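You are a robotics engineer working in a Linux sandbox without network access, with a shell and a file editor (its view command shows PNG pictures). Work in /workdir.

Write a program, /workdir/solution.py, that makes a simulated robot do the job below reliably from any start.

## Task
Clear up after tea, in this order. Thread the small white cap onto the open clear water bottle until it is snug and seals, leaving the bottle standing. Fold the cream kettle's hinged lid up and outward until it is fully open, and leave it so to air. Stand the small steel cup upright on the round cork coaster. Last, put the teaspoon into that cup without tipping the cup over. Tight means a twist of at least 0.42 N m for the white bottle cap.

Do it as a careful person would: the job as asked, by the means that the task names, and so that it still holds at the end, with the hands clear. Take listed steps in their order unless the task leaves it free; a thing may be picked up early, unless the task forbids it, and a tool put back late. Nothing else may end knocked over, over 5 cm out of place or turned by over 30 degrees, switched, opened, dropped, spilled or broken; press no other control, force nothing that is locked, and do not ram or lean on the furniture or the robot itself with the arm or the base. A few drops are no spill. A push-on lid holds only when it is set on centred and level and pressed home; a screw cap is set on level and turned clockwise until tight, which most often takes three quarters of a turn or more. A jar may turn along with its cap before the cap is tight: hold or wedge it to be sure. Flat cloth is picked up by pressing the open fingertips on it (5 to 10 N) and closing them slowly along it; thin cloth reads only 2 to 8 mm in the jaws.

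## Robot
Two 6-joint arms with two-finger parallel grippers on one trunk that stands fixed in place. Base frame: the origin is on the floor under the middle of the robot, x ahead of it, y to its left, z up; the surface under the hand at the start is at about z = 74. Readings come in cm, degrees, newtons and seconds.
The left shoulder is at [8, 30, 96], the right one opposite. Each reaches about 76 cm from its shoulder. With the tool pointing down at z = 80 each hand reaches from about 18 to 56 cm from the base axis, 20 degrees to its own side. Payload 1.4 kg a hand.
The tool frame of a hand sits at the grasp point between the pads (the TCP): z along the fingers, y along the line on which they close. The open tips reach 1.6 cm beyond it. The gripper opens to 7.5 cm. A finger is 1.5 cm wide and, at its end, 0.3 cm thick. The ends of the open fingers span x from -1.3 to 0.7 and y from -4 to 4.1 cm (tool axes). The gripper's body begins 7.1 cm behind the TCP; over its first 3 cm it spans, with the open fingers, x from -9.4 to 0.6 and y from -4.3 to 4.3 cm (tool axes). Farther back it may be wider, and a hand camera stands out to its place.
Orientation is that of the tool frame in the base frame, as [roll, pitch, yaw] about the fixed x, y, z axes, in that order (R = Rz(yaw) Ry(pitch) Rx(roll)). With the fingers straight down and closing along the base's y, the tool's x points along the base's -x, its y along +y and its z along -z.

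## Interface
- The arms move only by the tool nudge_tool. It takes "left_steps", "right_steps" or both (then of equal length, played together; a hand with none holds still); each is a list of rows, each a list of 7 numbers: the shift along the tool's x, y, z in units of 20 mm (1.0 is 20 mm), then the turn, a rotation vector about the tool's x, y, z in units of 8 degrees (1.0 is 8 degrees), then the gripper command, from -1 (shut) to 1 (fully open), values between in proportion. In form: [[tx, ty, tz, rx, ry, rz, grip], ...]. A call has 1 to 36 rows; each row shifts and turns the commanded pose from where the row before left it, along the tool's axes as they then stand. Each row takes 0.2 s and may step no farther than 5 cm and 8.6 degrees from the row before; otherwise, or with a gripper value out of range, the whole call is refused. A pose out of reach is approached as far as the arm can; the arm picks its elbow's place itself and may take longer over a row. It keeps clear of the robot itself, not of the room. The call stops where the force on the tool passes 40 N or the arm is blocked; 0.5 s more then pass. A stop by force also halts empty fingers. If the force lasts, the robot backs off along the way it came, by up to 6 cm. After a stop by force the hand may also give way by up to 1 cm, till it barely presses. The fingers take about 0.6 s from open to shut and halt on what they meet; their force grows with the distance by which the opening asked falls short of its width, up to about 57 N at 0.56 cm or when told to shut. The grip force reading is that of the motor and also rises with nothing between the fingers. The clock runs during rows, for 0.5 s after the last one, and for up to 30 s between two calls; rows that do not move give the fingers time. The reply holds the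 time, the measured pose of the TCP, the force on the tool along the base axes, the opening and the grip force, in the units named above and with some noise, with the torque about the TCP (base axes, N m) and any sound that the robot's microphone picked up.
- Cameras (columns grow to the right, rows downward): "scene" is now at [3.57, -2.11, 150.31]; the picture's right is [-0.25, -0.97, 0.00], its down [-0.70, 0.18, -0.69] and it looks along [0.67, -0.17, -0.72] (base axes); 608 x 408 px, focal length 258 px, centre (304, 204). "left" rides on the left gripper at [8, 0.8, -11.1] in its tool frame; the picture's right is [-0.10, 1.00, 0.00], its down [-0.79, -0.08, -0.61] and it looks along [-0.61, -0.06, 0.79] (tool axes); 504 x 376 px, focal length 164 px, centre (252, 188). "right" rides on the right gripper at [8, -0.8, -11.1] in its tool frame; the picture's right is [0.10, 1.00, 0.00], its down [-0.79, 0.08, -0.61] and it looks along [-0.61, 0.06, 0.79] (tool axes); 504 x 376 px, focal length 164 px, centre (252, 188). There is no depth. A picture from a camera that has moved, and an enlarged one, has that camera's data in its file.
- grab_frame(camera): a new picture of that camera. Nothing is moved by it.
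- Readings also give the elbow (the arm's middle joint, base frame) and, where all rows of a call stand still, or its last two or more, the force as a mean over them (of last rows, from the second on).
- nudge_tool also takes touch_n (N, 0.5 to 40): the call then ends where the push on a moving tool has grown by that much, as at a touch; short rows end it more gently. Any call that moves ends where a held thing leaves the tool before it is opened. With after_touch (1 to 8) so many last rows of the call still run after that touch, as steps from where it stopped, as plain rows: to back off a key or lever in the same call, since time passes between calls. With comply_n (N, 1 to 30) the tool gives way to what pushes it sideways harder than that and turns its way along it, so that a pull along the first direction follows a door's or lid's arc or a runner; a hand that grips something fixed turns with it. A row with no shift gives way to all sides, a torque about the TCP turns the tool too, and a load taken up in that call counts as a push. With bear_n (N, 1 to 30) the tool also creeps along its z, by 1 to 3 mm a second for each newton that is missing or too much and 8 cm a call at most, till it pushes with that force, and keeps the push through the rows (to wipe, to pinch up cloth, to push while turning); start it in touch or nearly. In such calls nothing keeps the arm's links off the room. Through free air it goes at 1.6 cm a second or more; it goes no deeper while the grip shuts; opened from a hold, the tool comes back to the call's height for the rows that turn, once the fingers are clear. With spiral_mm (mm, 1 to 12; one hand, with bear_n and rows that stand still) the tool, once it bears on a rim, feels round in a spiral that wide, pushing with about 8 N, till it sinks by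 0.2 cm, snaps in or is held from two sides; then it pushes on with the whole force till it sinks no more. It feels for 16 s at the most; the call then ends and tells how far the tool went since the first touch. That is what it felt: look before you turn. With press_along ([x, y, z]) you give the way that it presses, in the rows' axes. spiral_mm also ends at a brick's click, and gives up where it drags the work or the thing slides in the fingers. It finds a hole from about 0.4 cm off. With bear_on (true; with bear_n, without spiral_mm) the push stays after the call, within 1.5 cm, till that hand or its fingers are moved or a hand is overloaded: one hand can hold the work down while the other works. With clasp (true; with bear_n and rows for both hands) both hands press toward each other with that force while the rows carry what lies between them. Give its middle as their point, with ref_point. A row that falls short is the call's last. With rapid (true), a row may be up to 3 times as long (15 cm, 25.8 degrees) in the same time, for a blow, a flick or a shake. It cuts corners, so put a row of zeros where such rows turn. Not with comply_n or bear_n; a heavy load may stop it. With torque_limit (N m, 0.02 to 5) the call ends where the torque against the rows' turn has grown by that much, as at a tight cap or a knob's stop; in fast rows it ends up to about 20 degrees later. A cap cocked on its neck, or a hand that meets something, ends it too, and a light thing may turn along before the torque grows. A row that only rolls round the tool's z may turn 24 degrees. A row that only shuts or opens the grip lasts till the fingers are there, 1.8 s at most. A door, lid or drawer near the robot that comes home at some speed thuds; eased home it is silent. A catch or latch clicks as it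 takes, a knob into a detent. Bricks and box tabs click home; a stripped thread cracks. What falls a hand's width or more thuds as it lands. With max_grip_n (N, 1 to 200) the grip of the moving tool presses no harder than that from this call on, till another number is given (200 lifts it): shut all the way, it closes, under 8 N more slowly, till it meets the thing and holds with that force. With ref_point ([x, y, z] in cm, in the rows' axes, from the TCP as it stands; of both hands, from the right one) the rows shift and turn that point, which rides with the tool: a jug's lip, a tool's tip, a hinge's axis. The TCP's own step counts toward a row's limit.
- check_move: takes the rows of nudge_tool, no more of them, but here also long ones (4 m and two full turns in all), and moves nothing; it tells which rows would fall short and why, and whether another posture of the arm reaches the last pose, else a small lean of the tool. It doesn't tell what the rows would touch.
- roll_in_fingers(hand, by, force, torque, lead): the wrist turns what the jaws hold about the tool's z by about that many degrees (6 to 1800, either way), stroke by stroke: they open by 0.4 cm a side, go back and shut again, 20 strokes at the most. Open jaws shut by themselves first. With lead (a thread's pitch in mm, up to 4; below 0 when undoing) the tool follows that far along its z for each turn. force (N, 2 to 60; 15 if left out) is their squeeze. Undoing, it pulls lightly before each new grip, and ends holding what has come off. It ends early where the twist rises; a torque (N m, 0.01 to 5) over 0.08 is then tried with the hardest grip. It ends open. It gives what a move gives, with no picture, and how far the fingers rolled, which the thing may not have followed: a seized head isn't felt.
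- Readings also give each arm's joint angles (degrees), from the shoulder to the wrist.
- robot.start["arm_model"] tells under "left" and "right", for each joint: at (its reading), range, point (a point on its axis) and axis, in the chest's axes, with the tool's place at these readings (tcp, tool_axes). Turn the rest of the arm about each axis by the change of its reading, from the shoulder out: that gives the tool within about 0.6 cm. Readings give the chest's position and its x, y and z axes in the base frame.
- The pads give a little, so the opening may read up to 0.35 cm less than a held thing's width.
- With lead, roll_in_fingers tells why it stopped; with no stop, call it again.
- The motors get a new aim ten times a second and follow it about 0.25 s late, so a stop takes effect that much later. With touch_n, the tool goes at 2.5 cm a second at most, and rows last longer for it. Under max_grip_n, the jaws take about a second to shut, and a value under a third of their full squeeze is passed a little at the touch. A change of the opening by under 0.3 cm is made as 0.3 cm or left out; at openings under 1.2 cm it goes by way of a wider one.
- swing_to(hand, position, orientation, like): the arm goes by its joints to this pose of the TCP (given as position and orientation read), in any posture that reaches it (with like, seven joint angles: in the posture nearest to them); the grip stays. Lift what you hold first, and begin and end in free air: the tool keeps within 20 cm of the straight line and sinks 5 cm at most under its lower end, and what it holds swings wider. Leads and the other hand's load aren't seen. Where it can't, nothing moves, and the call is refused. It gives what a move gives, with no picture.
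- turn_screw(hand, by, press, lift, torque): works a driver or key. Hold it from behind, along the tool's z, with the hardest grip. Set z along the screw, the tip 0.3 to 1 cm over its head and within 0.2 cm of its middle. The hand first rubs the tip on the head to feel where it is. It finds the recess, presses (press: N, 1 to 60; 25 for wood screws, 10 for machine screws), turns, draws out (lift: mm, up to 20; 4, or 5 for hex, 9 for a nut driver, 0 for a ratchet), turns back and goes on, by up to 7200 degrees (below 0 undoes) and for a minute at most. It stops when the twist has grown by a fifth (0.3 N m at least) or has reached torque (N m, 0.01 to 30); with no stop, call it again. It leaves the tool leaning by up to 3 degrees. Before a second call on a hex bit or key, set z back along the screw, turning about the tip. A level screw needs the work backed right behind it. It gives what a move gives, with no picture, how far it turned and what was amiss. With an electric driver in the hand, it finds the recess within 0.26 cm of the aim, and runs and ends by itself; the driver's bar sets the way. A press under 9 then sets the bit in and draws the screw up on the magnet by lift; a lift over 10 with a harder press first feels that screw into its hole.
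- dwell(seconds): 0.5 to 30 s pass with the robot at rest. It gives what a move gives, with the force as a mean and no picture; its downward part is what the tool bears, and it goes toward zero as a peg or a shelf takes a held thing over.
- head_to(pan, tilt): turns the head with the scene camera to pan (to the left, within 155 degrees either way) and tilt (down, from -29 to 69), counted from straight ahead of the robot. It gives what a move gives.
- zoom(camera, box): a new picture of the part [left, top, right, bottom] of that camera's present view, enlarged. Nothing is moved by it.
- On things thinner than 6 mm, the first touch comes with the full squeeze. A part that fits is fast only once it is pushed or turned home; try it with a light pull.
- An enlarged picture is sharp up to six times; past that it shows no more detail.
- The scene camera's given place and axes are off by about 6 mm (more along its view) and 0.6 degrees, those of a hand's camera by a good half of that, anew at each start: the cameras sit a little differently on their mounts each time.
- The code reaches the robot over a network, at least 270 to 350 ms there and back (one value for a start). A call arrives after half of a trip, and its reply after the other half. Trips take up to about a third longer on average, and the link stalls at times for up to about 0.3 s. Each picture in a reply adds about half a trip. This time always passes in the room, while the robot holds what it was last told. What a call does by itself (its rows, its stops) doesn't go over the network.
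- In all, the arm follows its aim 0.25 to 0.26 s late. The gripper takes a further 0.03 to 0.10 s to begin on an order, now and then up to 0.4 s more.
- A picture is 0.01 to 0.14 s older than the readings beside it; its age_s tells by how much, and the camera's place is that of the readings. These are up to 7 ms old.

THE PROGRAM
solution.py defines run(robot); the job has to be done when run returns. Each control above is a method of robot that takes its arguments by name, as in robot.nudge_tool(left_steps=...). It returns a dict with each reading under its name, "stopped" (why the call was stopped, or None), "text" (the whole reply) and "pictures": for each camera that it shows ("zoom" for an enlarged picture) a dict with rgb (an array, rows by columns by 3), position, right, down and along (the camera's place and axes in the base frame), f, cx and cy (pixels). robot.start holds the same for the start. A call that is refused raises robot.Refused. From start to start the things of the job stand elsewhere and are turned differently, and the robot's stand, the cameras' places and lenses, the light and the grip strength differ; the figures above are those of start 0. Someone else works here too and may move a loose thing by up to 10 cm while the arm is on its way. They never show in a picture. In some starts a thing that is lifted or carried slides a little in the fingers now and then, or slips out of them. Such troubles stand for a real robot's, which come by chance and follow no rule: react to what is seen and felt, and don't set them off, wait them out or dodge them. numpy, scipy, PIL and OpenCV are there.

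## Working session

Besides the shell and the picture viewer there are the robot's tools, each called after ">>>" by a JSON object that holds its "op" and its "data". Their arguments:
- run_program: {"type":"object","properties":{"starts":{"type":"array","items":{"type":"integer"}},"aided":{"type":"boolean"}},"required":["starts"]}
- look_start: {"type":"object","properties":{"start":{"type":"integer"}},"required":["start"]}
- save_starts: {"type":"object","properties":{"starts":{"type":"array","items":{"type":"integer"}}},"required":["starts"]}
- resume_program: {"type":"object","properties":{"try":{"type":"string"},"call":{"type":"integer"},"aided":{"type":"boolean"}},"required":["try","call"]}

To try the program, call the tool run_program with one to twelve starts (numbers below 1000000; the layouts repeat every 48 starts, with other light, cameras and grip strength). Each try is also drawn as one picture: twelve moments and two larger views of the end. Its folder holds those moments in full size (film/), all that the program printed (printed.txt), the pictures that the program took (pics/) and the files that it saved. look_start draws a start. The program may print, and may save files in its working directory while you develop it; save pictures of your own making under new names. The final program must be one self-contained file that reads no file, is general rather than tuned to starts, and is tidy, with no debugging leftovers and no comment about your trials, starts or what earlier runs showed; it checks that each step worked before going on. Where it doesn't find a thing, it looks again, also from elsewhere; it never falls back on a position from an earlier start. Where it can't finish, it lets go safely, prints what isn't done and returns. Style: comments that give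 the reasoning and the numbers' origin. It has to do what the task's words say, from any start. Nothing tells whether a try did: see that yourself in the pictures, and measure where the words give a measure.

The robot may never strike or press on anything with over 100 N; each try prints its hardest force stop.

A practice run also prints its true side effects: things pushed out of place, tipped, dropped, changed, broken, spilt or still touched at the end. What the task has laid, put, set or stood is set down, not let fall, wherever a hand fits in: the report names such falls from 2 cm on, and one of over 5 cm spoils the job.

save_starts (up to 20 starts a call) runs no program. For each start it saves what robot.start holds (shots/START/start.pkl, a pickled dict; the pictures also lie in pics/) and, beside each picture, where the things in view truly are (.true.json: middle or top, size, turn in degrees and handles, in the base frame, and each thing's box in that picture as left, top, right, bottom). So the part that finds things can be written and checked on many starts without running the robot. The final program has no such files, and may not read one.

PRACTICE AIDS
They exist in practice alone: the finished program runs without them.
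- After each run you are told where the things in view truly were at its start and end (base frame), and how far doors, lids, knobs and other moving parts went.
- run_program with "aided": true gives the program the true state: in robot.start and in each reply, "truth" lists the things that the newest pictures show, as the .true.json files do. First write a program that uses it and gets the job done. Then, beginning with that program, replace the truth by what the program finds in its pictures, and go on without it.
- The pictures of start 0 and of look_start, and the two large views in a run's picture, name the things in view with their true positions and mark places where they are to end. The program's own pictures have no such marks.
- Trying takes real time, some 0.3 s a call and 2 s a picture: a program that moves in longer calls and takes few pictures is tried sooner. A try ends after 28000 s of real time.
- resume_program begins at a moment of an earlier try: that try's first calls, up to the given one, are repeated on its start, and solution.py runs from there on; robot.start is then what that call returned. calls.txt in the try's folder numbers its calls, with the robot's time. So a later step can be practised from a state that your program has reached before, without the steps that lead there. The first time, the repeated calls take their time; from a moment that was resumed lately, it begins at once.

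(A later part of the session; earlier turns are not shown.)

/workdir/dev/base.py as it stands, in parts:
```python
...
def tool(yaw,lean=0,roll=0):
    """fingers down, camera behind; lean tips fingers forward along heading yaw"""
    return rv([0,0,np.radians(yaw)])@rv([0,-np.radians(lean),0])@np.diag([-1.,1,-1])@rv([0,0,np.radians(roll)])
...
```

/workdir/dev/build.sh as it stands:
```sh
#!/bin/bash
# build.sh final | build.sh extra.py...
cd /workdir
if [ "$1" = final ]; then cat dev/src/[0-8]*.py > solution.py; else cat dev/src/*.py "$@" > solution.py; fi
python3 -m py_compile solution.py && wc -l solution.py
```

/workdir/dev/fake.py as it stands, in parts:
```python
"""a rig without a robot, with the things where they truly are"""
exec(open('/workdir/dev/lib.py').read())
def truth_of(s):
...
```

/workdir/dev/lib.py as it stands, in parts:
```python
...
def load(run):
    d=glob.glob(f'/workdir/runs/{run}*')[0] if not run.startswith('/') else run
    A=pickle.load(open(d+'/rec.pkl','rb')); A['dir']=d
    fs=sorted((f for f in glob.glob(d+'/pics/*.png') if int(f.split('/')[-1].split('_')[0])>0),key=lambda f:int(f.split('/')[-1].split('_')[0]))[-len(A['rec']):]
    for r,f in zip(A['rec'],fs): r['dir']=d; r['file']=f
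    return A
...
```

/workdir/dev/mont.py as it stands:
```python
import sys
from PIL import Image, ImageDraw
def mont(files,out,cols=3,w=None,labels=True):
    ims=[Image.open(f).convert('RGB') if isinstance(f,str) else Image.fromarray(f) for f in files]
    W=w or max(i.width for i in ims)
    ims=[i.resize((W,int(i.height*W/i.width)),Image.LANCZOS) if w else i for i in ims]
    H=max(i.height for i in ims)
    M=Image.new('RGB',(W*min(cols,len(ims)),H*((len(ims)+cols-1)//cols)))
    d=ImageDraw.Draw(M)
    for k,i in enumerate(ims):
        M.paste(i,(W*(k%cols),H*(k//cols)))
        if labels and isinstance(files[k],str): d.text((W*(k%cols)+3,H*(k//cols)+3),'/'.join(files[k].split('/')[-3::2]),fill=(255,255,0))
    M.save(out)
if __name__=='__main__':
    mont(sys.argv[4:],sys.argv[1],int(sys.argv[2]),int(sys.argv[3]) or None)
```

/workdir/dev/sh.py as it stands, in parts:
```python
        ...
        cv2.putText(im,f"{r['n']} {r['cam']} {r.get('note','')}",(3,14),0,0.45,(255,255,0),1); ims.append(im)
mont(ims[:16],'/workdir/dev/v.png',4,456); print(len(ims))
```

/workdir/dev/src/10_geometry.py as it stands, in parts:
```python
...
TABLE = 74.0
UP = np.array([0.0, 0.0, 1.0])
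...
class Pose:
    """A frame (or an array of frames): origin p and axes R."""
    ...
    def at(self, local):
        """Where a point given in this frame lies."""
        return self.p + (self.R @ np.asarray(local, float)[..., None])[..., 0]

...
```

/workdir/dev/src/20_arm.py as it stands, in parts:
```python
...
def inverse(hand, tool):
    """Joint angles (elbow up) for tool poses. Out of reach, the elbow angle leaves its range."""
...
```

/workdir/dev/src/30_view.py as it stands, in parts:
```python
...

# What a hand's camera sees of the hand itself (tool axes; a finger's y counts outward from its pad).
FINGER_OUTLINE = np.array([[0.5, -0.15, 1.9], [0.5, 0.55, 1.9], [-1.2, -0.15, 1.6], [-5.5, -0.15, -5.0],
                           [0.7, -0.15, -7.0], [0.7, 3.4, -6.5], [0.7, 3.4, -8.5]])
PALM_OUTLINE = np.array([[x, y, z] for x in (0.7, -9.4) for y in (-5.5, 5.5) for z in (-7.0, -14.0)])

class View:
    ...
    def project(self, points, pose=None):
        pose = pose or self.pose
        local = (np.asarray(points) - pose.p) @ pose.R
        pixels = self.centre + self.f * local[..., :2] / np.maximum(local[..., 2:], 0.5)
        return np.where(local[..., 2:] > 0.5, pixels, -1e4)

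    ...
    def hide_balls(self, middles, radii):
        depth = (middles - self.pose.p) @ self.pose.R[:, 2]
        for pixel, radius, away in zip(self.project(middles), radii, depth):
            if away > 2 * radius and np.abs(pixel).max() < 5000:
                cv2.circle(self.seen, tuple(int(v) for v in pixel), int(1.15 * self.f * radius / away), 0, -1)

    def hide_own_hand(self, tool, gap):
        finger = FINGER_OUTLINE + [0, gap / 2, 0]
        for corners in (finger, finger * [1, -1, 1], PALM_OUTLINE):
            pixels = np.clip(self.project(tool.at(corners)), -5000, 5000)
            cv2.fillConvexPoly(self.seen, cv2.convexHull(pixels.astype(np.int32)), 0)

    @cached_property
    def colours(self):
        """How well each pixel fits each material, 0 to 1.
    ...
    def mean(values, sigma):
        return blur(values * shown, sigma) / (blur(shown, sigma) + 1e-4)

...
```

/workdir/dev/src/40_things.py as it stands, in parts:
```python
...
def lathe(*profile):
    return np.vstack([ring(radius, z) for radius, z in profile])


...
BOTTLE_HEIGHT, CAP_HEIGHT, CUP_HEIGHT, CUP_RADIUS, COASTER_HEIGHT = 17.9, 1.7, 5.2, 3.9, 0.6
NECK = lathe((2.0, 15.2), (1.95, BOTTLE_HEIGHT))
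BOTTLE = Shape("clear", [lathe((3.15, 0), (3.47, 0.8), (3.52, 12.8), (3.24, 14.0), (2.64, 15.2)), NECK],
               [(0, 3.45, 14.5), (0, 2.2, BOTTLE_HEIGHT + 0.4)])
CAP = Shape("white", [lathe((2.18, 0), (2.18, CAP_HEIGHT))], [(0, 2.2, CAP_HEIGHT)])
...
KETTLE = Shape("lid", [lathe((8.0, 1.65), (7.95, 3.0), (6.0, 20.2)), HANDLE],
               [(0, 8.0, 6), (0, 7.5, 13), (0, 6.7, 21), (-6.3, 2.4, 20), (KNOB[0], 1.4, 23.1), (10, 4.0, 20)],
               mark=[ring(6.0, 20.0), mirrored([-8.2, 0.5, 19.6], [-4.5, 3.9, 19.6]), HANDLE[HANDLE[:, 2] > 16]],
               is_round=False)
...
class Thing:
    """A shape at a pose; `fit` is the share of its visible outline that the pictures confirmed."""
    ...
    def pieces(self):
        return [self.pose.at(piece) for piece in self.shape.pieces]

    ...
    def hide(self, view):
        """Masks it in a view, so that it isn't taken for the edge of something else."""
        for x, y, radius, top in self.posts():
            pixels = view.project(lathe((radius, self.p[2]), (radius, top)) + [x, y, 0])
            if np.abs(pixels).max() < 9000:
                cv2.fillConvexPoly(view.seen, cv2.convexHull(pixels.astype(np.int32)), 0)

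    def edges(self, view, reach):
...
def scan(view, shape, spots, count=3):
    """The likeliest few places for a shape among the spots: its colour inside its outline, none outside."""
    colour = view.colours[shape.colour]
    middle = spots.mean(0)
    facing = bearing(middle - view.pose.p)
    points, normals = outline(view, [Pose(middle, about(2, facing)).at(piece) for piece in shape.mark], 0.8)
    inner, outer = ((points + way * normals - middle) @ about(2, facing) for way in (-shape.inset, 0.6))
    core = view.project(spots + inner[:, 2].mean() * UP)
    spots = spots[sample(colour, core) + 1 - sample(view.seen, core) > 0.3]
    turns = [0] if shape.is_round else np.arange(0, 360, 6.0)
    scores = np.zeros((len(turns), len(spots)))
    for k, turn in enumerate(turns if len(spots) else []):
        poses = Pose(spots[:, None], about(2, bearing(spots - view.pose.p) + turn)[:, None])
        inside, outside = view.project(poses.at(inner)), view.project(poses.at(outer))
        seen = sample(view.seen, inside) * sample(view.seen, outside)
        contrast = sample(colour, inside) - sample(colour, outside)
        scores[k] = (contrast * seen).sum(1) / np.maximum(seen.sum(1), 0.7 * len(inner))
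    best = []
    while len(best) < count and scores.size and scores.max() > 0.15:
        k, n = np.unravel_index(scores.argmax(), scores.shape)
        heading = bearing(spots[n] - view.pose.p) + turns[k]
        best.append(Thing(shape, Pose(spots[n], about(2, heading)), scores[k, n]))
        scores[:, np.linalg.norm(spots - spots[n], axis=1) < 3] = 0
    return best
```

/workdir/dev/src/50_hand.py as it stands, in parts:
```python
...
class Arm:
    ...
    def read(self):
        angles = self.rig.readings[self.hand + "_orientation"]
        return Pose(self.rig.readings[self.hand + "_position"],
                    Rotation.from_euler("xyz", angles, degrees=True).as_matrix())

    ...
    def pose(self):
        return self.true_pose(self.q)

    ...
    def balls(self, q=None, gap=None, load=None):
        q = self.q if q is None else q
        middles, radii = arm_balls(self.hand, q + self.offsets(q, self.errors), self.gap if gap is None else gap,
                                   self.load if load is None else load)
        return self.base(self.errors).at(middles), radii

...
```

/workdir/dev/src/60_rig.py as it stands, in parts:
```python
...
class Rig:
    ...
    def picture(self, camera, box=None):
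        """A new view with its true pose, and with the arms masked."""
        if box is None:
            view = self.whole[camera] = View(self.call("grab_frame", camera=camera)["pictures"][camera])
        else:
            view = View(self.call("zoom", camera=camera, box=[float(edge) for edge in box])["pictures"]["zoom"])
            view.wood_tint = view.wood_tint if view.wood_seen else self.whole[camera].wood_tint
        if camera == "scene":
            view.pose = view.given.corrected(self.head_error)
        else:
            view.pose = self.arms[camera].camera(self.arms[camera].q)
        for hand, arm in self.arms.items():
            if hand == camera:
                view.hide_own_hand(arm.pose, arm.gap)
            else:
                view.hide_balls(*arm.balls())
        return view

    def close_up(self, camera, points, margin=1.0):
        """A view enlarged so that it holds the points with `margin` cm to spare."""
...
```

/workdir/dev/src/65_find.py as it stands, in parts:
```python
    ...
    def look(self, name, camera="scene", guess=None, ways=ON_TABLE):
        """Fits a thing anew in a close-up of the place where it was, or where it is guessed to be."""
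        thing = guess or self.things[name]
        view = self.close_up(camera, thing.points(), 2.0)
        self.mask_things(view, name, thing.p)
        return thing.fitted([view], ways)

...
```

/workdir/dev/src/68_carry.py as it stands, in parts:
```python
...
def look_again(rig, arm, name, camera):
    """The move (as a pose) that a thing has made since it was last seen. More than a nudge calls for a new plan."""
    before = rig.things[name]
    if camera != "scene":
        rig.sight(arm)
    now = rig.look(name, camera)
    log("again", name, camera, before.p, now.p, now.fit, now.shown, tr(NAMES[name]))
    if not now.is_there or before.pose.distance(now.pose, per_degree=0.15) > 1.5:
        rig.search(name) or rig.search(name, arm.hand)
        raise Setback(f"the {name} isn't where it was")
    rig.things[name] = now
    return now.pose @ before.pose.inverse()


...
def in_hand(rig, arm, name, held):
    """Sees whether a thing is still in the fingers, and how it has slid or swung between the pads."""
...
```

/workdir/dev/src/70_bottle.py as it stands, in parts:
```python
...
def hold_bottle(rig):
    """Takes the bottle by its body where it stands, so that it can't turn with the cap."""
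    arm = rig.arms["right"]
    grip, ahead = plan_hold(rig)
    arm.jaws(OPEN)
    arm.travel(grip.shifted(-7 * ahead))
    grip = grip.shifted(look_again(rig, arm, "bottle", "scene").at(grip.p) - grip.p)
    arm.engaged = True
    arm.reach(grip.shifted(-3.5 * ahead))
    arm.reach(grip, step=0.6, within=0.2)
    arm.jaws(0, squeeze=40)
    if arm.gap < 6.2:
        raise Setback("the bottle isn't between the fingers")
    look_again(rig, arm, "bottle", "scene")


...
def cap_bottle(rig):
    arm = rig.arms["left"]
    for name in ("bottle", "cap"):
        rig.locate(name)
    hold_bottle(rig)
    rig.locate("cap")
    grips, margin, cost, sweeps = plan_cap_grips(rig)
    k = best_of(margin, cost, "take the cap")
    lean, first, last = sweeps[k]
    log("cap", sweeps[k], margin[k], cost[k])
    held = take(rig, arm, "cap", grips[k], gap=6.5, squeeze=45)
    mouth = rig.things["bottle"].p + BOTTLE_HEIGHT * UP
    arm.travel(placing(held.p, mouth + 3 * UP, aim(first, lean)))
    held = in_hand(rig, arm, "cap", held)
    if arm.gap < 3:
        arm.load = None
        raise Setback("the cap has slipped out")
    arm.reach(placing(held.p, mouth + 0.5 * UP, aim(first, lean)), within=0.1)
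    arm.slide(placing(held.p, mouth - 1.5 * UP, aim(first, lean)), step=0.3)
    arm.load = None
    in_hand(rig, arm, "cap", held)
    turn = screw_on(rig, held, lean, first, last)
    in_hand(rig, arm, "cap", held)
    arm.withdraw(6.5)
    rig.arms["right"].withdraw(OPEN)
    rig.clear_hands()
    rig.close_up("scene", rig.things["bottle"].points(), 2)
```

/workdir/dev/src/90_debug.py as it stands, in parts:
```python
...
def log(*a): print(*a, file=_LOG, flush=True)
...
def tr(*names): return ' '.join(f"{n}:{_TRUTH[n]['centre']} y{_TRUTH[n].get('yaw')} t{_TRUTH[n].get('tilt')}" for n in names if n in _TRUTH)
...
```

```bash
cd /workdir && for s in 0 1 3; do echo "== $s"; grep -v '^  #' runs/023_start$s/log.txt | cut -c1-230; done
```

```text
== 0
STEP screw the cap onto the bottle
hold 94.0 85.0 11.4 0.95 -0.62
again bottle scene [46.04  2.16 74.  ] [46.04  2.17 74.  ] 1.0 1.0 water bottle:[45.2, 2.3, 82.9] y82.0 t0
again bottle scene [46.04  2.17 74.  ] [46.18  2.15 74.  ] 0.8839285714285714 0.7887323943661971 water bottle:[45.2, 2.3, 83.0] y82.0 t0
cap [  25.    0. -100.] 3.558466358552482 1.375
again cap left [55.87 15.86 74.  ] [55.85 15.85 74.  ] 1.0 1.0 white bottle cap:[54.9, 16.0, 74.8] y-180.0 t0
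in hand cap 4.17 0.90625 0.5925925925925926 [-0.24 -0.01  0.   -0.    0.55 -0.  ] [55.62 15.88 76.57] white bottle cap:[54.7, 16.1, 77.4] y-180.0 t1
in hand cap 4.17 0.8888888888888888 0.5 [-0.24 -0.01 -0.    0.    0.45  0.  ] [46.29  2.24 95.26] white bottle cap:[45.7, 2.3, 96.1] y179.0 t0
in hand cap 4.17 0.65 0.2962962962962963 [-0.17  0.01 -0.04 -0.   -0.85 -0.  ] [46.48  2.06 91.89] white bottle cap:[45.7, 2.0, 92.8] y179.0 t1
stroke 100.09059856638146 None [ 0.05  0.36 17.  ] 4.17
stroke 199.59094532915367 None [-0.32  0.28 16.67] 4.17
stroke 299.6812302799774 None [ 0.05  0.01 16.48] 4.2
stroke 398.96694920937165 None [-0.26  0.13 16.34] 4.2
stroke 496.02759735390373 None [ 0.04  0.07 16.19] 4.2
stroke 506.06501532863757 stopped in row 6 (left hand): the torque grew by the amount asked; the commanded pose is now the measured one [ 0.    0.31 16.18] 4.2
in hand cap 4.2 0.0 0.0 [ 0. -0.  0.  0. -0.  0.] [46.19  2.46 90.18] white bottle cap:[45.4, 2.4, 91.3] y33.0 t1
STEP open the kettle's lid
take the knob right 25.0 70.0 3.31
press left -65.0 82.0 0.87
prop left -55.0 86.0 2.03
push right 25.0 82.0 2.38
again kettle scene [ 65.71 -10.39  74.  ] [ 64.99 -10.28  74.  ] 0.6294642857142857 0.8235294117647058 kettle:[68.0, -10.0, 83.8] y0.0 t0
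tug 6.0 0.07130793374832933 2.28 None
tug 8.0 0.08099425675057148 2.28 None
tug 10.0 0.1322636258019827 2.28 None
tug 12.0 0.09109239231810307 2.28 None
tug 14.0 0.10973740273765031 2.28 None
tug 16.0 0.09982437763146379 2.28 None
tug 18.0 0.1091971610440936 2.28 None
tug 20.0 0.09952572167117069 2.28 None
tug 22.0 0.11000356945896783 2.25 None
tug 24.0 3.576919826643902 2.22 None
STEP stand the cup on the coaster
cup plan right -60.0 5.0 -1.0 0.0 2.048876328611432
again cup right [ 47.48 -33.65  74.  ] [ 47.49 -33.59  74.  ] 1.0 0.9 steel cup:[46.9, -33.3, 76.6] y36.0 t0
in hand cup 0.51 0.717391304347826 0.5679012345679012 [-0.09  0.04 -0.13 -0.    4.62 -0.  ] [ 47.25 -33.57  76.55] steel cup:[47.0, -33.6, 79.2] y28.0 t3
in hand cup 0.51 0.7608695652173914 0.5679012345679012 [-0.06  0.02 -0.14 -0.    4.68  0.  ] [48.05 -9.02 77.28] steel cup:[47.6, -9.1, 80.0] y29.0 t3
in hand cup 0.51 0.8478260869565217 0.5609756097560976 [-0.34  0.06 -0.21 -0.    2.23 -0.  ] [48.27 -8.9  74.6 ] steel cup:[47.9, -9.0, 77.3] y29.0 t2
cup stands [ 0.27 -0.29  0.  ] 0.9888888888888889 1.0 steel cup:[47.8, -9.0, 77.2] y29.0 t0 coaster:[47.6, -8.7, 74.3] y169.0 t0
STEP put the spoon into the cup
spoon plan right 0.0 0.0 -90.0 1.8312433869125693
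again spoon right [ 37.1  -13.13  74.  ] [ 37.13 -13.23  74.  ] 0.8558558558558559 1.0 teaspoon:[36.5, -13.0, 74.7] y81.0 t0
in hand spoon 0.72 1.0 0.20202020202020202 [ 0.02  0.05 -0.02 -0.    0.49  0.  ] [ 37.04 -13.38  76.86] teaspoon:[36.3, -13.1, 77.6] y81.0 t0
in hand spoon 0.72 0.7272727272727273 0.21782178217821782 [ 0.16  0.12  0.   -0.    0.17  0.  ] [48.54 -4.01 86.3 ] teaspoon:[47.9, -4.2, 86.7] y-90.0 t43
in hand spoon 0.72 0.55 0.1919191919191919 [-0.13  0.06 -0.    0.    0.53  0.  ] [48.48 -5.51 79.36] teaspoon:[47.7, -5.6, 79.7] y-90.0 t43
spoon in [48.62 -5.54 79.4 ] teaspoon:[48.0, -6.1, 79.4] y-93.0 t40 steel cup:[47.8, -9.0, 77.2] y29.0 t0
== 1
STEP screw the cap onto the bottle
hold 22.0 79.0 10.0 1.6 -1.08
again bottle scene [44.55 25.34 74.  ] [44.49 25.33 74.  ] 0.8073394495412844 0.7315436241610739 water bottle:[44.0, 25.1, 82.9] y-85.0 t0
again bottle scene [44.49 25.33 74.  ] [44.47 25.51 74.  ] 0.576271186440678 0.3959731543624161 water bottle:[44.0, 25.3, 83.0] y-84.0 t1
SETBACK the bottle isn't where it was
hold 22.0 79.0 10.0 1.6 -1.08
again bottle scene [44.57 25.37 74.  ] [44.53 25.35 74.  ] 0.8055555555555556 0.7248322147651006 water bottle:[44.0, 25.1, 82.9] y-84.0 t0
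again bottle scene [44.53 25.35 74.  ] [44.49 25.52 74.  ] 0.5862068965517241 0.3918918918918919 water bottle:[44.0, 25.3, 83.0] y-83.0 t1
SETBACK the bottle isn't where it was
hold 22.0 79.0 10.0 1.6 -1.08
again bottle scene [44.58 25.42 74.  ] [44.54 25.41 74.  ] 0.8148148148148148 0.7248322147651006 water bottle:[44.0, 25.2, 82.9] y-82.0 t0
again bottle scene [44.54 25.41 74.  ] [44.47 25.7  74.  ] 0.5932203389830508 0.3959731543624161 water bottle:[44.0, 25.4, 83.0] y-81.0 t1
SETBACK the bottle isn't where it was
hold 22.0 79.0 10.0 1.6 -1.08
again bottle scene [44.6  25.44 74.  ] [44.55 25.43 74.  ] 0.8090909090909091 0.738255033557047 water bottle:[44.0, 25.2, 82.9] y-81.0 t0
again bottle scene [44.55 25.43 74.  ] [45.05 25.6  74.  ] 0.6333333333333333 0.40268456375838924 water bottle:[44.6, 25.4, 83.0] y-69.0 t1
cap [  0.  80. -40.] 1.6651424581803038 0.9533333333333334
again cap left [54.6  26.23 74.  ] [54.6  26.24 74.  ] 1.0 1.0 white bottle cap:[54.0, 26.0, 74.8] y-180.0 t0
in hand cap 4.18 1.0 0.6140350877192983 [-0.15 -0.18 -0.04  0.    0.09 -0.  ] [54.39 26.27 76.46] white bottle cap:[54.0, 25.8, 77.3] y-180.0 t0
in hand cap 4.18 0.8 0.27586206896551724 [-0.11 -0.11 -0.07 -0.   -0.4  -0.  ] [44.93 25.67 94.65] white bottle cap:[44.5, 25.3, 95.5] y-160.0 t0
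in hand cap 4.18 0.8 0.27586206896551724 [-0.12 -0.1  -0.07 -0.   -0.39  0.  ] [44.99 25.56 91.73] white bottle cap:[44.6, 25.3, 92.8] y-160.0 t1
stroke 119.39566120031463 None [ 0.09  0.11 16.82] 4.18
stroke 238.89904510182714 None [-0.15  0.18 16.68] 4.18
stroke 358.705469938835 None [-0.05  0.15 16.51] 4.22
stroke 455.11340614425205 stopped in row 36 (left hand): the torque grew by the amount asked; the commanded pose is now the measured one [-0.11  0.02 16.45] 4.18
in hand cap 4.18 0.0 0.0 [ 0.  0.  0. -0. -0.  0.] [44.94 25.61 90.45] white bottle cap:[44.8, 25.3, 91.3] y106.0 t1
STEP open the kettle's lid
take the knob left -25.0 70.0 3.31
press right 55.0 82.0 0.89
prop right 40.0 86.0 2.46
push left -25.0 82.0 2.38
again kettle scene [64.77  0.1  74.  ] [64.77  0.13 74.  ] 0.916256157635468 0.7435897435897436 kettle:[67.1, 0.0, 83.8] y0.0 t0
tug 6.0 0.20943945670080666 2.24 None
tug 8.0 0.2202534375331595 2.24 None
tug 10.0 0.22018419969491276 2.24 None
tug 12.0 0.17014823738540485 2.24 None
tug 14.0 0.1600063868048096 2.24 None
tug 16.0 0.21016680637119123 2.24 None
tug 18.0 0.20966319988268367 2.24 None
tug 20.0 0.17069963863806947 2.24 None
tug 22.0 0.180994876274994 2.24 None
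tug 24.0 3.880332931885249 2.2 None
STEP stand the cup on the coaster
cup plan right -30.0 0.0 -1.0 0.0 1.991061301329081
again cup right [ 53.49 -17.57  74.  ] [ 53.44 -17.56  74.  ] 1.0 0.8586956521739131 steel cup:[52.7, -17.5, 76.6] y-128.0 t0
in hand cup 0.57 0.8 0.5294117647058824 [-0.64  0.01 -0.21 -0.    0.72  0.  ] [ 53.47 -17.61  76.84] steel cup:[53.2, -17.8, 79.4] y-137.0 t3
in hand cup 0.53 0.9555555555555556 0.5357142857142857 [-0.58  0.02 -0.12 -0.    1.61  0.  ] [44.73  5.07 77.74] steel cup:[44.5, 4.7, 80.3] y-142.0 t2
in hand cup 0.53 1.0 0.5357142857142857 [-0.55  0.01 -0.15 -0.    1.78  0.  ] [44.52  5.04 74.57] steel cup:[44.3, 4.7, 77.3] y-142.0 t2
cup stands [ 0.24 -0.31  0.  ] 0.989010989010989 1.0 steel cup:[44.3, 4.7, 77.2] y-142.0 t0 coaster:[44.1, 5.0, 74.3] y-13.0 t0
STEP put the spoon into the cup
spoon plan right 180.0 0.0 -105.0 3.099289137284802
again spoon right [30.03 -0.48 74.  ] [30.1  -0.52 74.  ] 0.9829059829059829 1.0 teaspoon:[29.6, -0.5, 74.7] y-108.0 t0
in hand spoon 0.68 1.0 0.6607142857142857 [ 0.09  0.03  0.1  -0.   -1.45 -0.  ] [30.1  -0.76 76.71] teaspoon:[29.5, -0.7, 77.4] y-108.0 t0
in hand spoon 0.68 0.5084745762711864 0.5221238938053098 [ 0.21  0.04  0.13  0.   -1.73 -0.  ] [46.36  9.95 86.69] teaspoon:[45.5, 9.7, 86.9] y-105.0 t44
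in hand spoon 0.68 0.25 0.0990990990990991 [-0.01  0.02 -0.01  0.    0.09  0.  ] [45.96  8.48 79.49] teaspoon:[45.0, 8.1, 79.8] y-106.0 t43
spoon in [45.87  8.34 79.4 ] teaspoon:[45.0, 7.5, 79.4] y-108.0 t40 steel cup:[44.3, 4.7, 77.2] y-142.0 t0
== 3
STEP screw the cap onto the bottle
hold 78.0 85.0 11.4 1.29 -0.82
again bottle scene [40.88  8.82 74.  ] [40.88  8.82 74.  ] 1.0 1.0 water bottle:[41.3, 8.6, 82.9] y54.0 t0
again bottle scene [40.88  8.82 74.  ] [40.99  8.85 74.  ] 0.8921568627450981 0.7338129496402878 water bottle:[41.3, 8.6, 83.0] y54.0 t0
cap [ 0. 85. -5.] 2.2214268392559404 1.1911111111111112
again cap left [38.32 19.47 74.  ] [38.3 19.5 74. ] 1.0 1.0 white bottle cap:[38.8, 19.2, 74.8] y-135.0 t0
in hand cap 4.19 1.0 0.5862068965517241 [-0.09  0.07 -0.05  0.    0.1  -0.  ] [38.22 19.55 76.87] white bottle cap:[38.8, 19.2, 77.6] y-135.0 t0
in hand cap 4.19 0.85 0.29310344827586204 [-0.09  0.06 -0.05 -0.   -0.08  0.  ] [40.82  8.7  95.06] white bottle cap:[41.2, 8.4, 95.8] y-86.0 t1
in hand cap 4.19 0.8 0.27586206896551724 [-0.11  0.05 -0.03  0.    0.04  0.  ] [41.22  8.66 91.97] white bottle cap:[41.6, 8.3, 92.8] y-86.0 t1
stroke 89.36887711879228 None [-0.11  0.07 17.04] 4.19
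stroke 178.94113217896245 None [-0.25  0.03 16.97] 4.16
stroke 268.0121474837464 None [-0.37  0.02 16.7 ] 4.22
stroke 357.0780916269192 None [-0.14 -0.12 16.68] 4.19
stroke 446.25702898782646 None [-0.37  0.06 16.38] 4.22
stroke 471.12650948792134 stopped in row 11 (left hand): the torque grew by the amount asked; the commanded pose is now the measured one [ 0.17 -0.2  16.57] 4.19
in hand cap 4.19 0.0 0.0 [-0.  0. -0. -0.  0. -0.] [41.16  8.65 90.57] white bottle cap:[41.8, 8.8, 91.4] y165.0 t1
STEP open the kettle's lid
take the knob left -25.0 70.0 3.3
press right 45.0 86.0 0.84
prop right 30.0 86.0 2.0
push left -25.0 82.0 2.38
again kettle scene [64.11  8.17 74.  ] [63.34  8.14 74.  ] 0.5769230769230769 0.2746478873239437 kettle:[66.5, 10.1, 83.8] y45.0 t0
```

View /workdir/runs/023_start0/film.png

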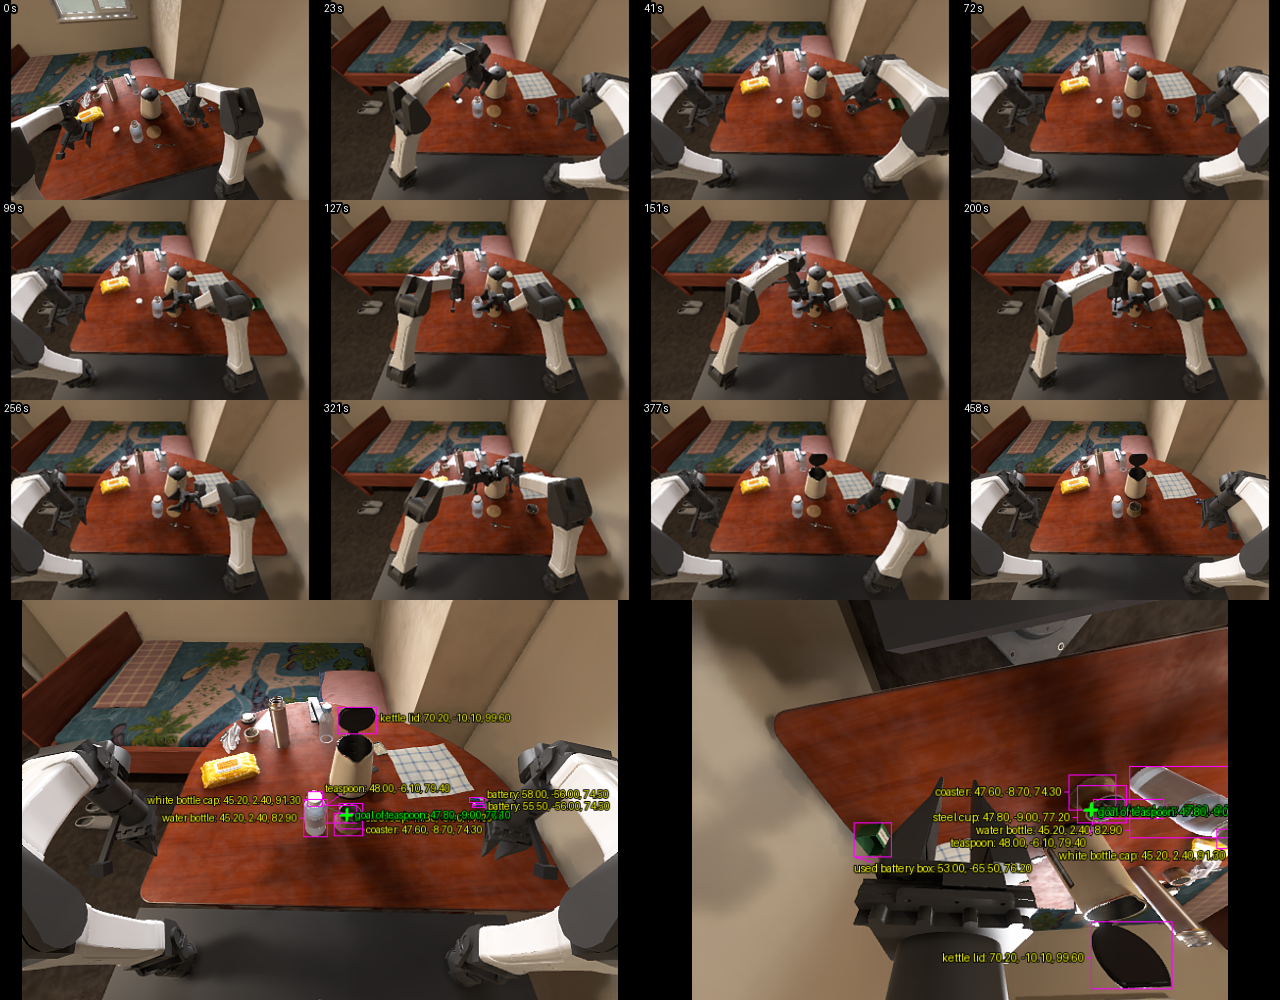

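```bash
cd /workdir && cat > dev/pick.py <<'EOF'
"""pick.py 'run:expr' ... : montage of pictures for which expr (on r, by, cam, n) holds"""
exec(open('/workdir/dev/lib.py').read())
ims=[]
for arg in sys.argv[1:]:
    run,expr=arg.split(':',1); A=load(run)
    for r in A['rec']:
        if eval(expr,dict(r=r,by=r['by'],cam=r['cam'],n=r['n'],zoom=r['zoom'])):
            im=np.array(Image.open(r['file']).convert('RGB'))
            im=(im*(0.6+0.4*cv2.imdecode(r['seen'],0))[...,None]).astype(np.uint8)
            if 'draw' in r:
                for x in r['draw'][0]: cv2.circle(im,(int(x[0]),int(x[1])),1,(0,255,0),-1)
                for x in r['draw'][1]: cv2.circle(im,(int(x[0]),int(x[1])),1,(0,120,255),-1)
            im=cv2.resize(im,(456,320),interpolation=cv2.INTER_AREA)
            cv2.putText(im,f"{run[-7:]} {r['n']} {r['cam']} {r.get('note','')}",(3,14),0,0.45,(255,255,0),1); ims.append(im)
mont(ims[:16],'/workdir/dev/v.png',4,456); print(len(ims))
EOF
python3 dev/pick.py "023_start0:'look_again' in by and zoom or by[0]=='open_kettle'" "023_start1:'look_again' in by and zoom and n<100" "023_start3:n>175"
```

```text
23
```

View /workdir/dev/v.png

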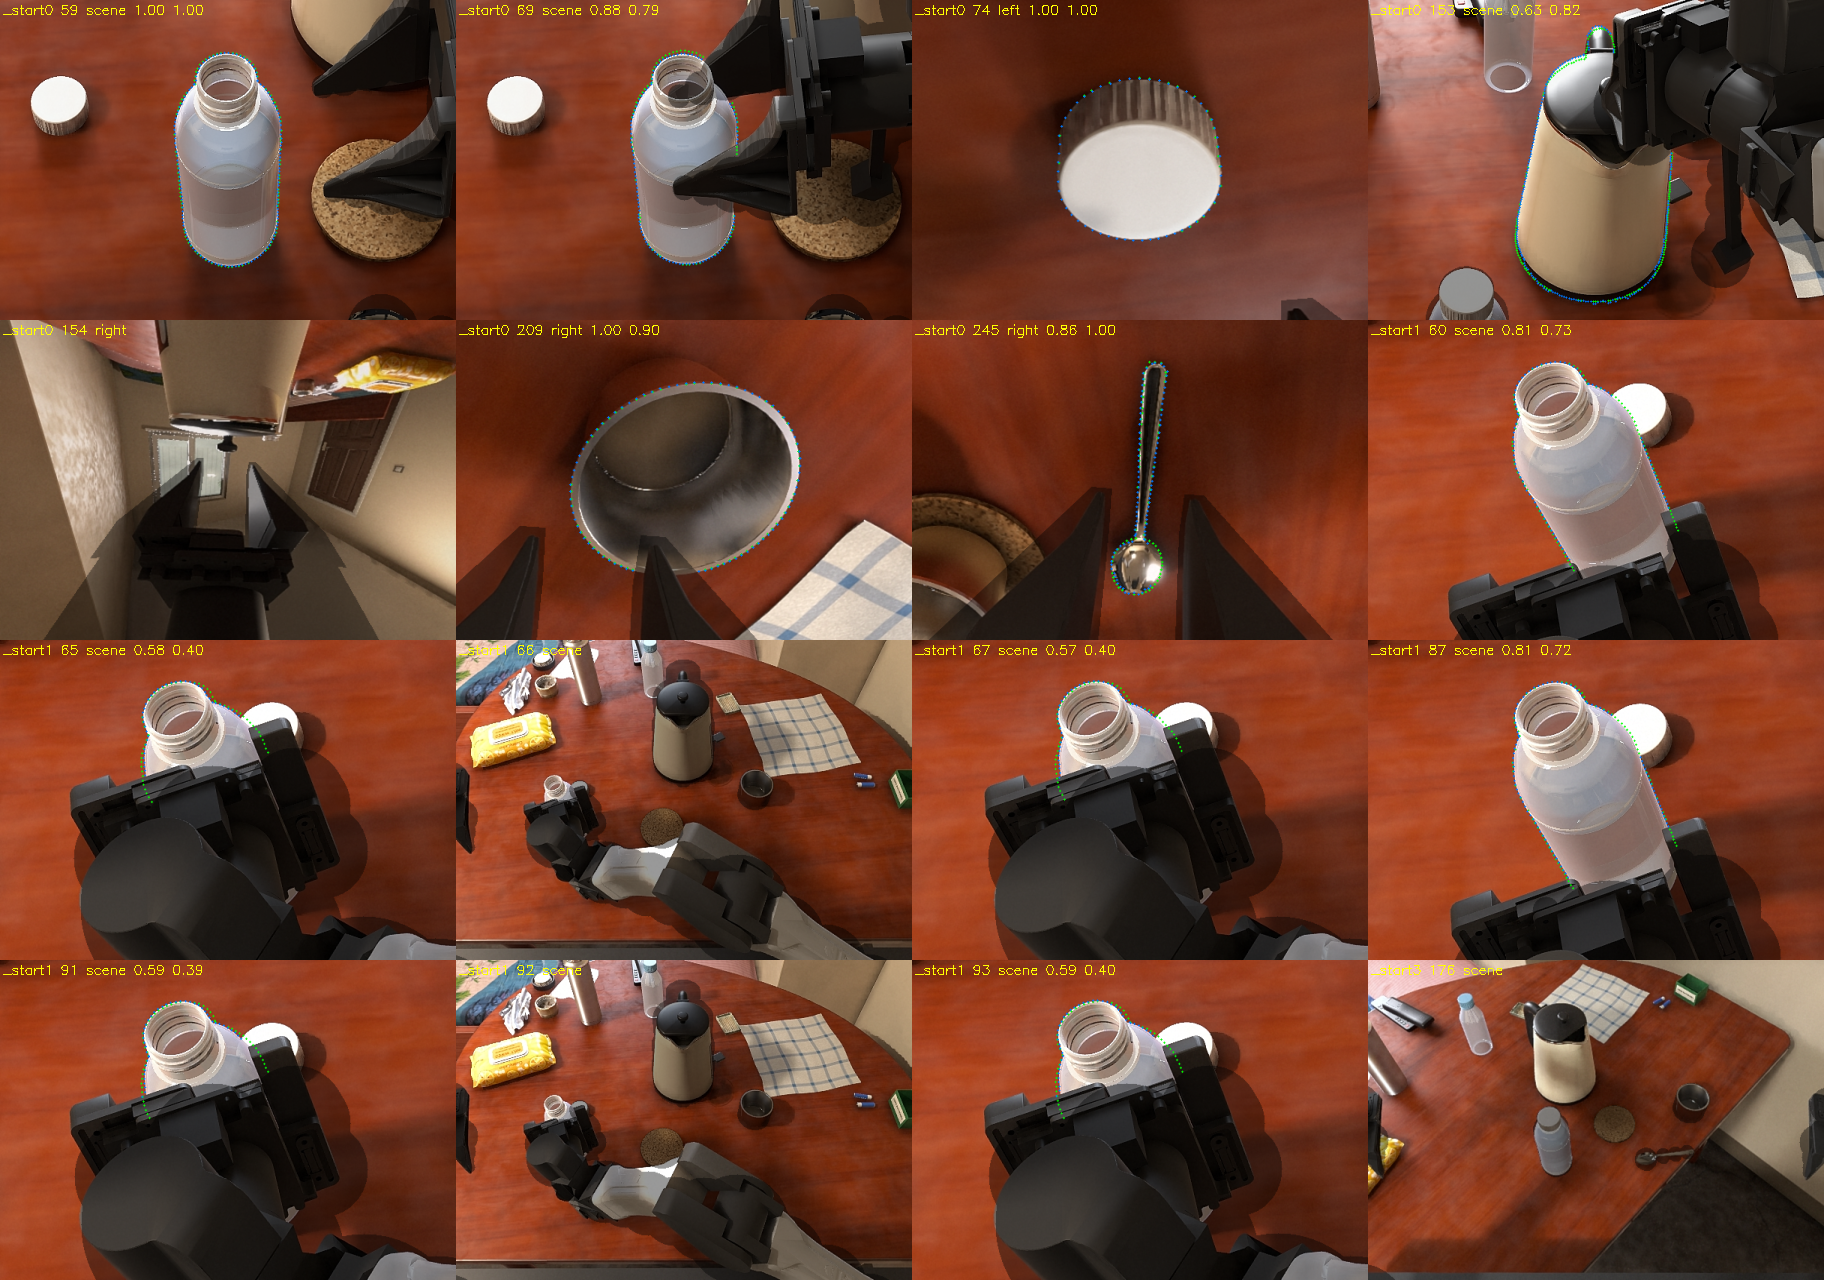

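```bash
cd /workdir && python3 dev/pick.py "023_start0:'in_hand' in by and cam!='scene'" "023_start1:'in_hand' in by and cam!='scene' and n>300" "023_start3:'in_hand' in by and cam!='scene' and n>75"
```

```text
18
```

View /workdir/dev/v.png

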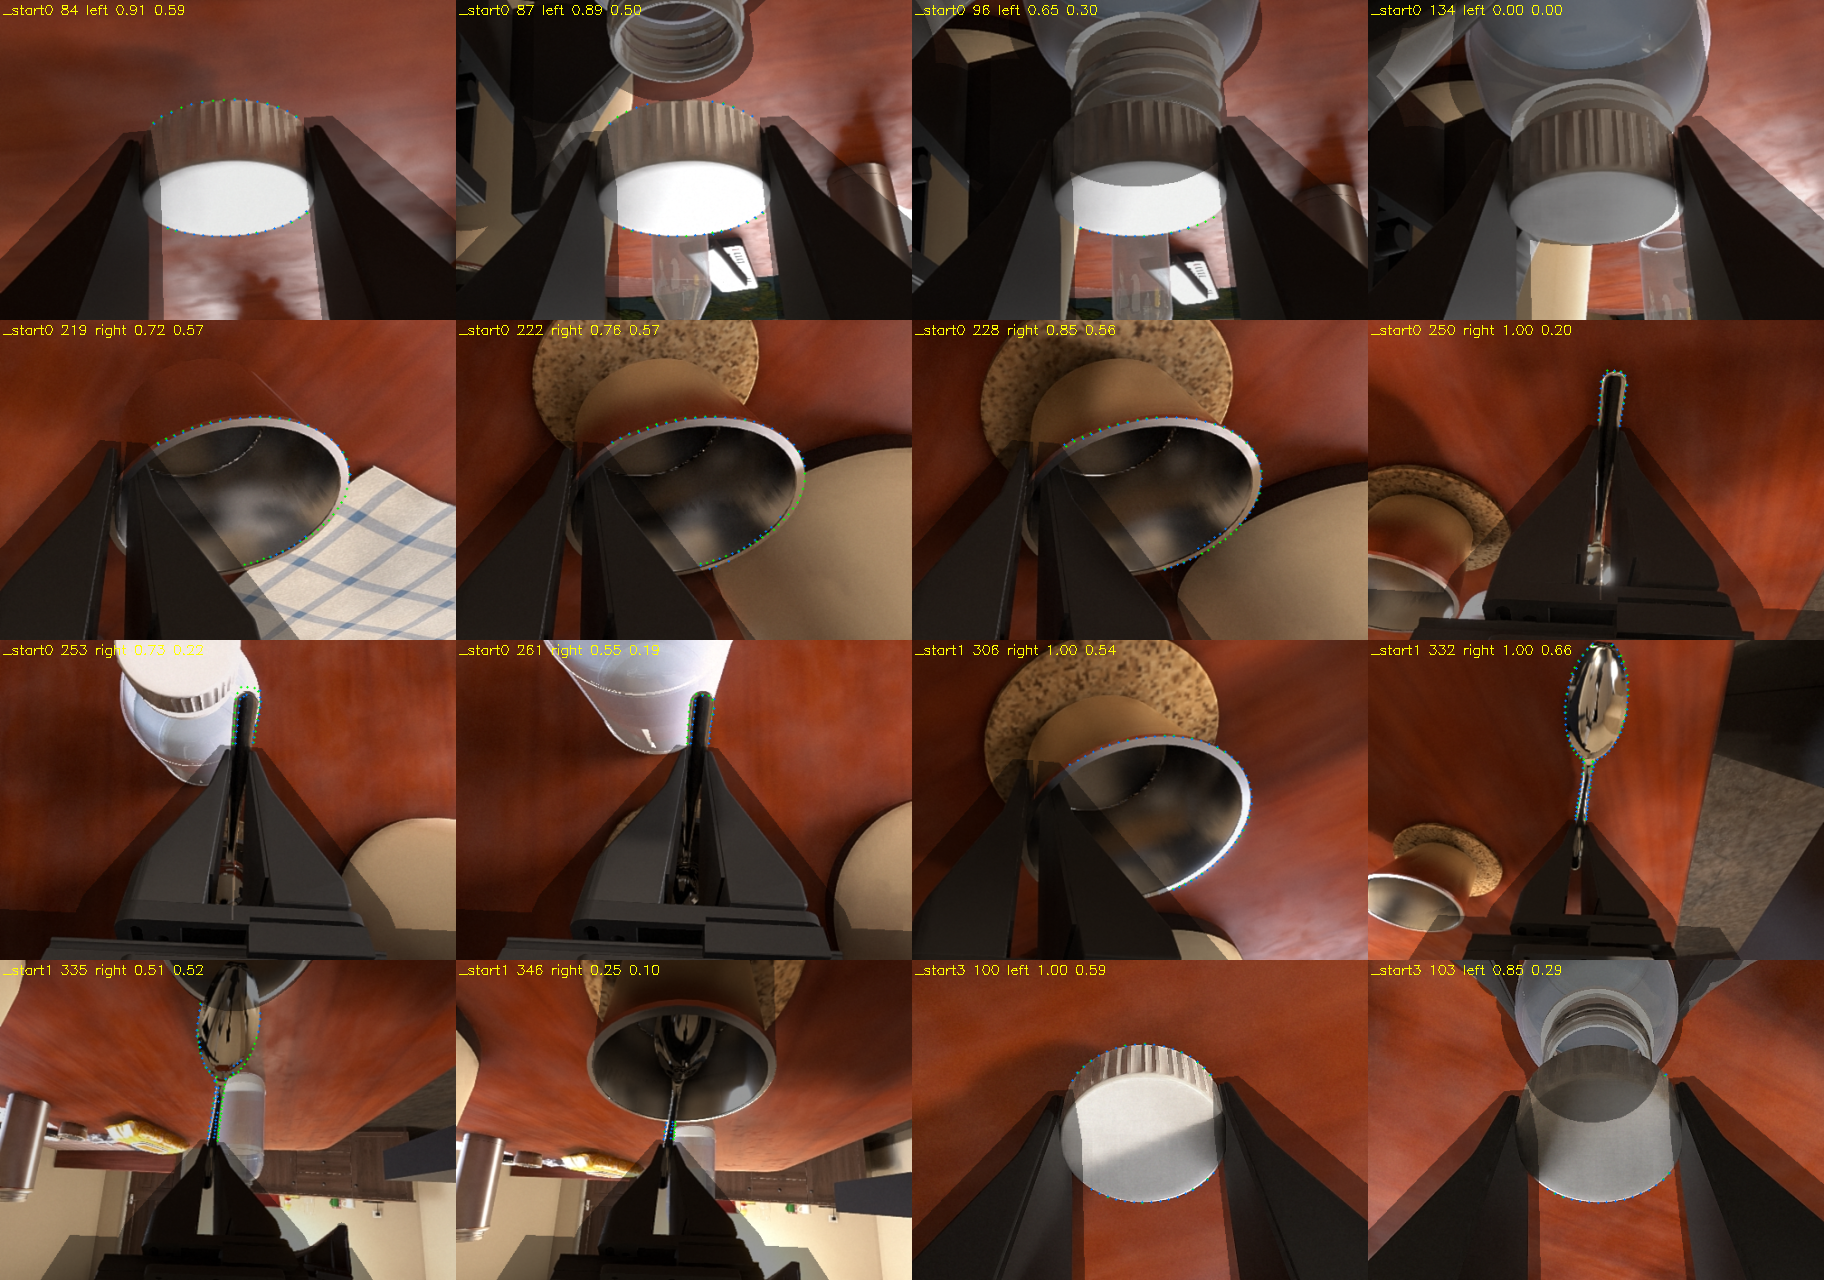

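```bash
cd /workdir && python3 - <<'EOF'
p='dev/src/30_view.py'; s=open(p).read()
s=s.replace("def hide_own_hand(","def hide_hand(")
s=s.replace('''        for corners in (finger, finger * [1, -1, 1], PALM_OUTLINE):
            pixels = np.clip(self.project(tool.at(corners)), -5000, 5000)
            cv2.fillConvexPoly(self.seen, cv2.convexHull(pixels.astype(np.int32)), 0)
''','''        for corners in (finger, finger * [1, -1, 1], PALM_OUTLINE):
            self.hide_hull(tool.at(corners))
''')
s=s.replace('''    def hide_hand(''','''    def hide_hull(self, points):
        pixels = self.project(points)
        pixels = pixels[np.abs(pixels).max(1) < 9000]
        if len(pixels) > 2:
            cv2.fillConvexPoly(self.seen, cv2.convexHull(pixels.astype(np.int32)), 0)

    def hide_hand(''')
s=s.replace("for x in (0.7, -9.4) for y in (-5.5, 5.5) for z in (-7.0, -14.0)","for x in (0.7, -9.6) for y in (-6.0, 6.0) for z in (-6.9, -14.0)")
s=s.replace("# What a hand's camera sees of the hand itself (tool axes;","# What a hand covers in a picture (tool axes;")
open(p,'w').write(s)
p='dev/src/40_things.py'; s=open(p).read()
s=s.replace('''            pixels = view.project(lathe((radius, self.p[2]), (radius, top)) + [x, y, 0])
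            if np.abs(pixels).max() < 9000:
                cv2.fillConvexPoly(view.seen, cv2.convexHull(pixels.astype(np.int32)), 0)
''','''            view.hide_hull(lathe((radius, self.p[2]), (radius, top)) + [x, y, 0])
''')
s=s.replace('''    colour = view.colours[shape.colour]
    middle = spots.mean(0)
''','''    colour = view.colours[shape.colour]
    spots = spots[(np.abs(view.project(spots) / view.size - 0.5) < 0.6).all(1)]
    spots = spots[(spots - view.pose.p + 24 * UP * (shape is KETTLE)) @ view.pose.R[:, 2] > 8]
    if not len(spots):
        return []
    middle = spots.mean(0)
''')
open(p,'w').write(s)
p='dev/src/60_rig.py'; s=open(p).read()
s=s.replace('''            if hand == camera:
                view.hide_own_hand(arm.pose, arm.gap)
            else:
                view.hide_balls(*arm.balls())
''','''            view.hide_hand(arm.pose, arm.gap)
            if hand != camera:
                view.hide_balls(*arm.balls())
''')
open(p,'w').write(s)
p='dev/src/68_carry.py'; s=open(p).read()
s=s.replace('''    if not now.is_there or before.pose''','''    if now.shown < 0.4 and not now.is_there:
        return before.pose @ before.pose.inverse()
    if not now.is_there or before.pose''')
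open(p,'w').write(s)
p='dev/src/70_bottle.py'; s=open(p).read()
s=s.replace('''    look_again(rig, arm, "bottle", "scene")


def screw''','''    now = rig.look("bottle", ways=np.diag([0.5, 0.5, 0, 1.0, 1.0, 0]))
    log("held bottle", rig.things["bottle"].p, now.pose.at([0, 0, BOTTLE_HEIGHT]), now.fit, now.shown, tr("water bottle"))
    rig.things["bottle"] = Thing(BOTTLE, Pose(now.pose.at([0, 0, BOTTLE_HEIGHT]) * [1, 1, 0] + TABLE * UP, np.eye(3)))


def screw''')
s=s.replace('''    held = in_hand(rig, arm, "cap", held)
    if arm.gap''','''    held = in_hand(rig, arm, "cap", held)
    rig.close_up("left", np.vstack([NECK + mouth - BOTTLE_HEIGHT * UP, (arm.pose @ held).at(CAP.pieces[0])]), 0.7)
    if arm.gap''')
open(p,'w').write(s)
EOF
dev/build.sh
```

```text
1506 solution.py
```

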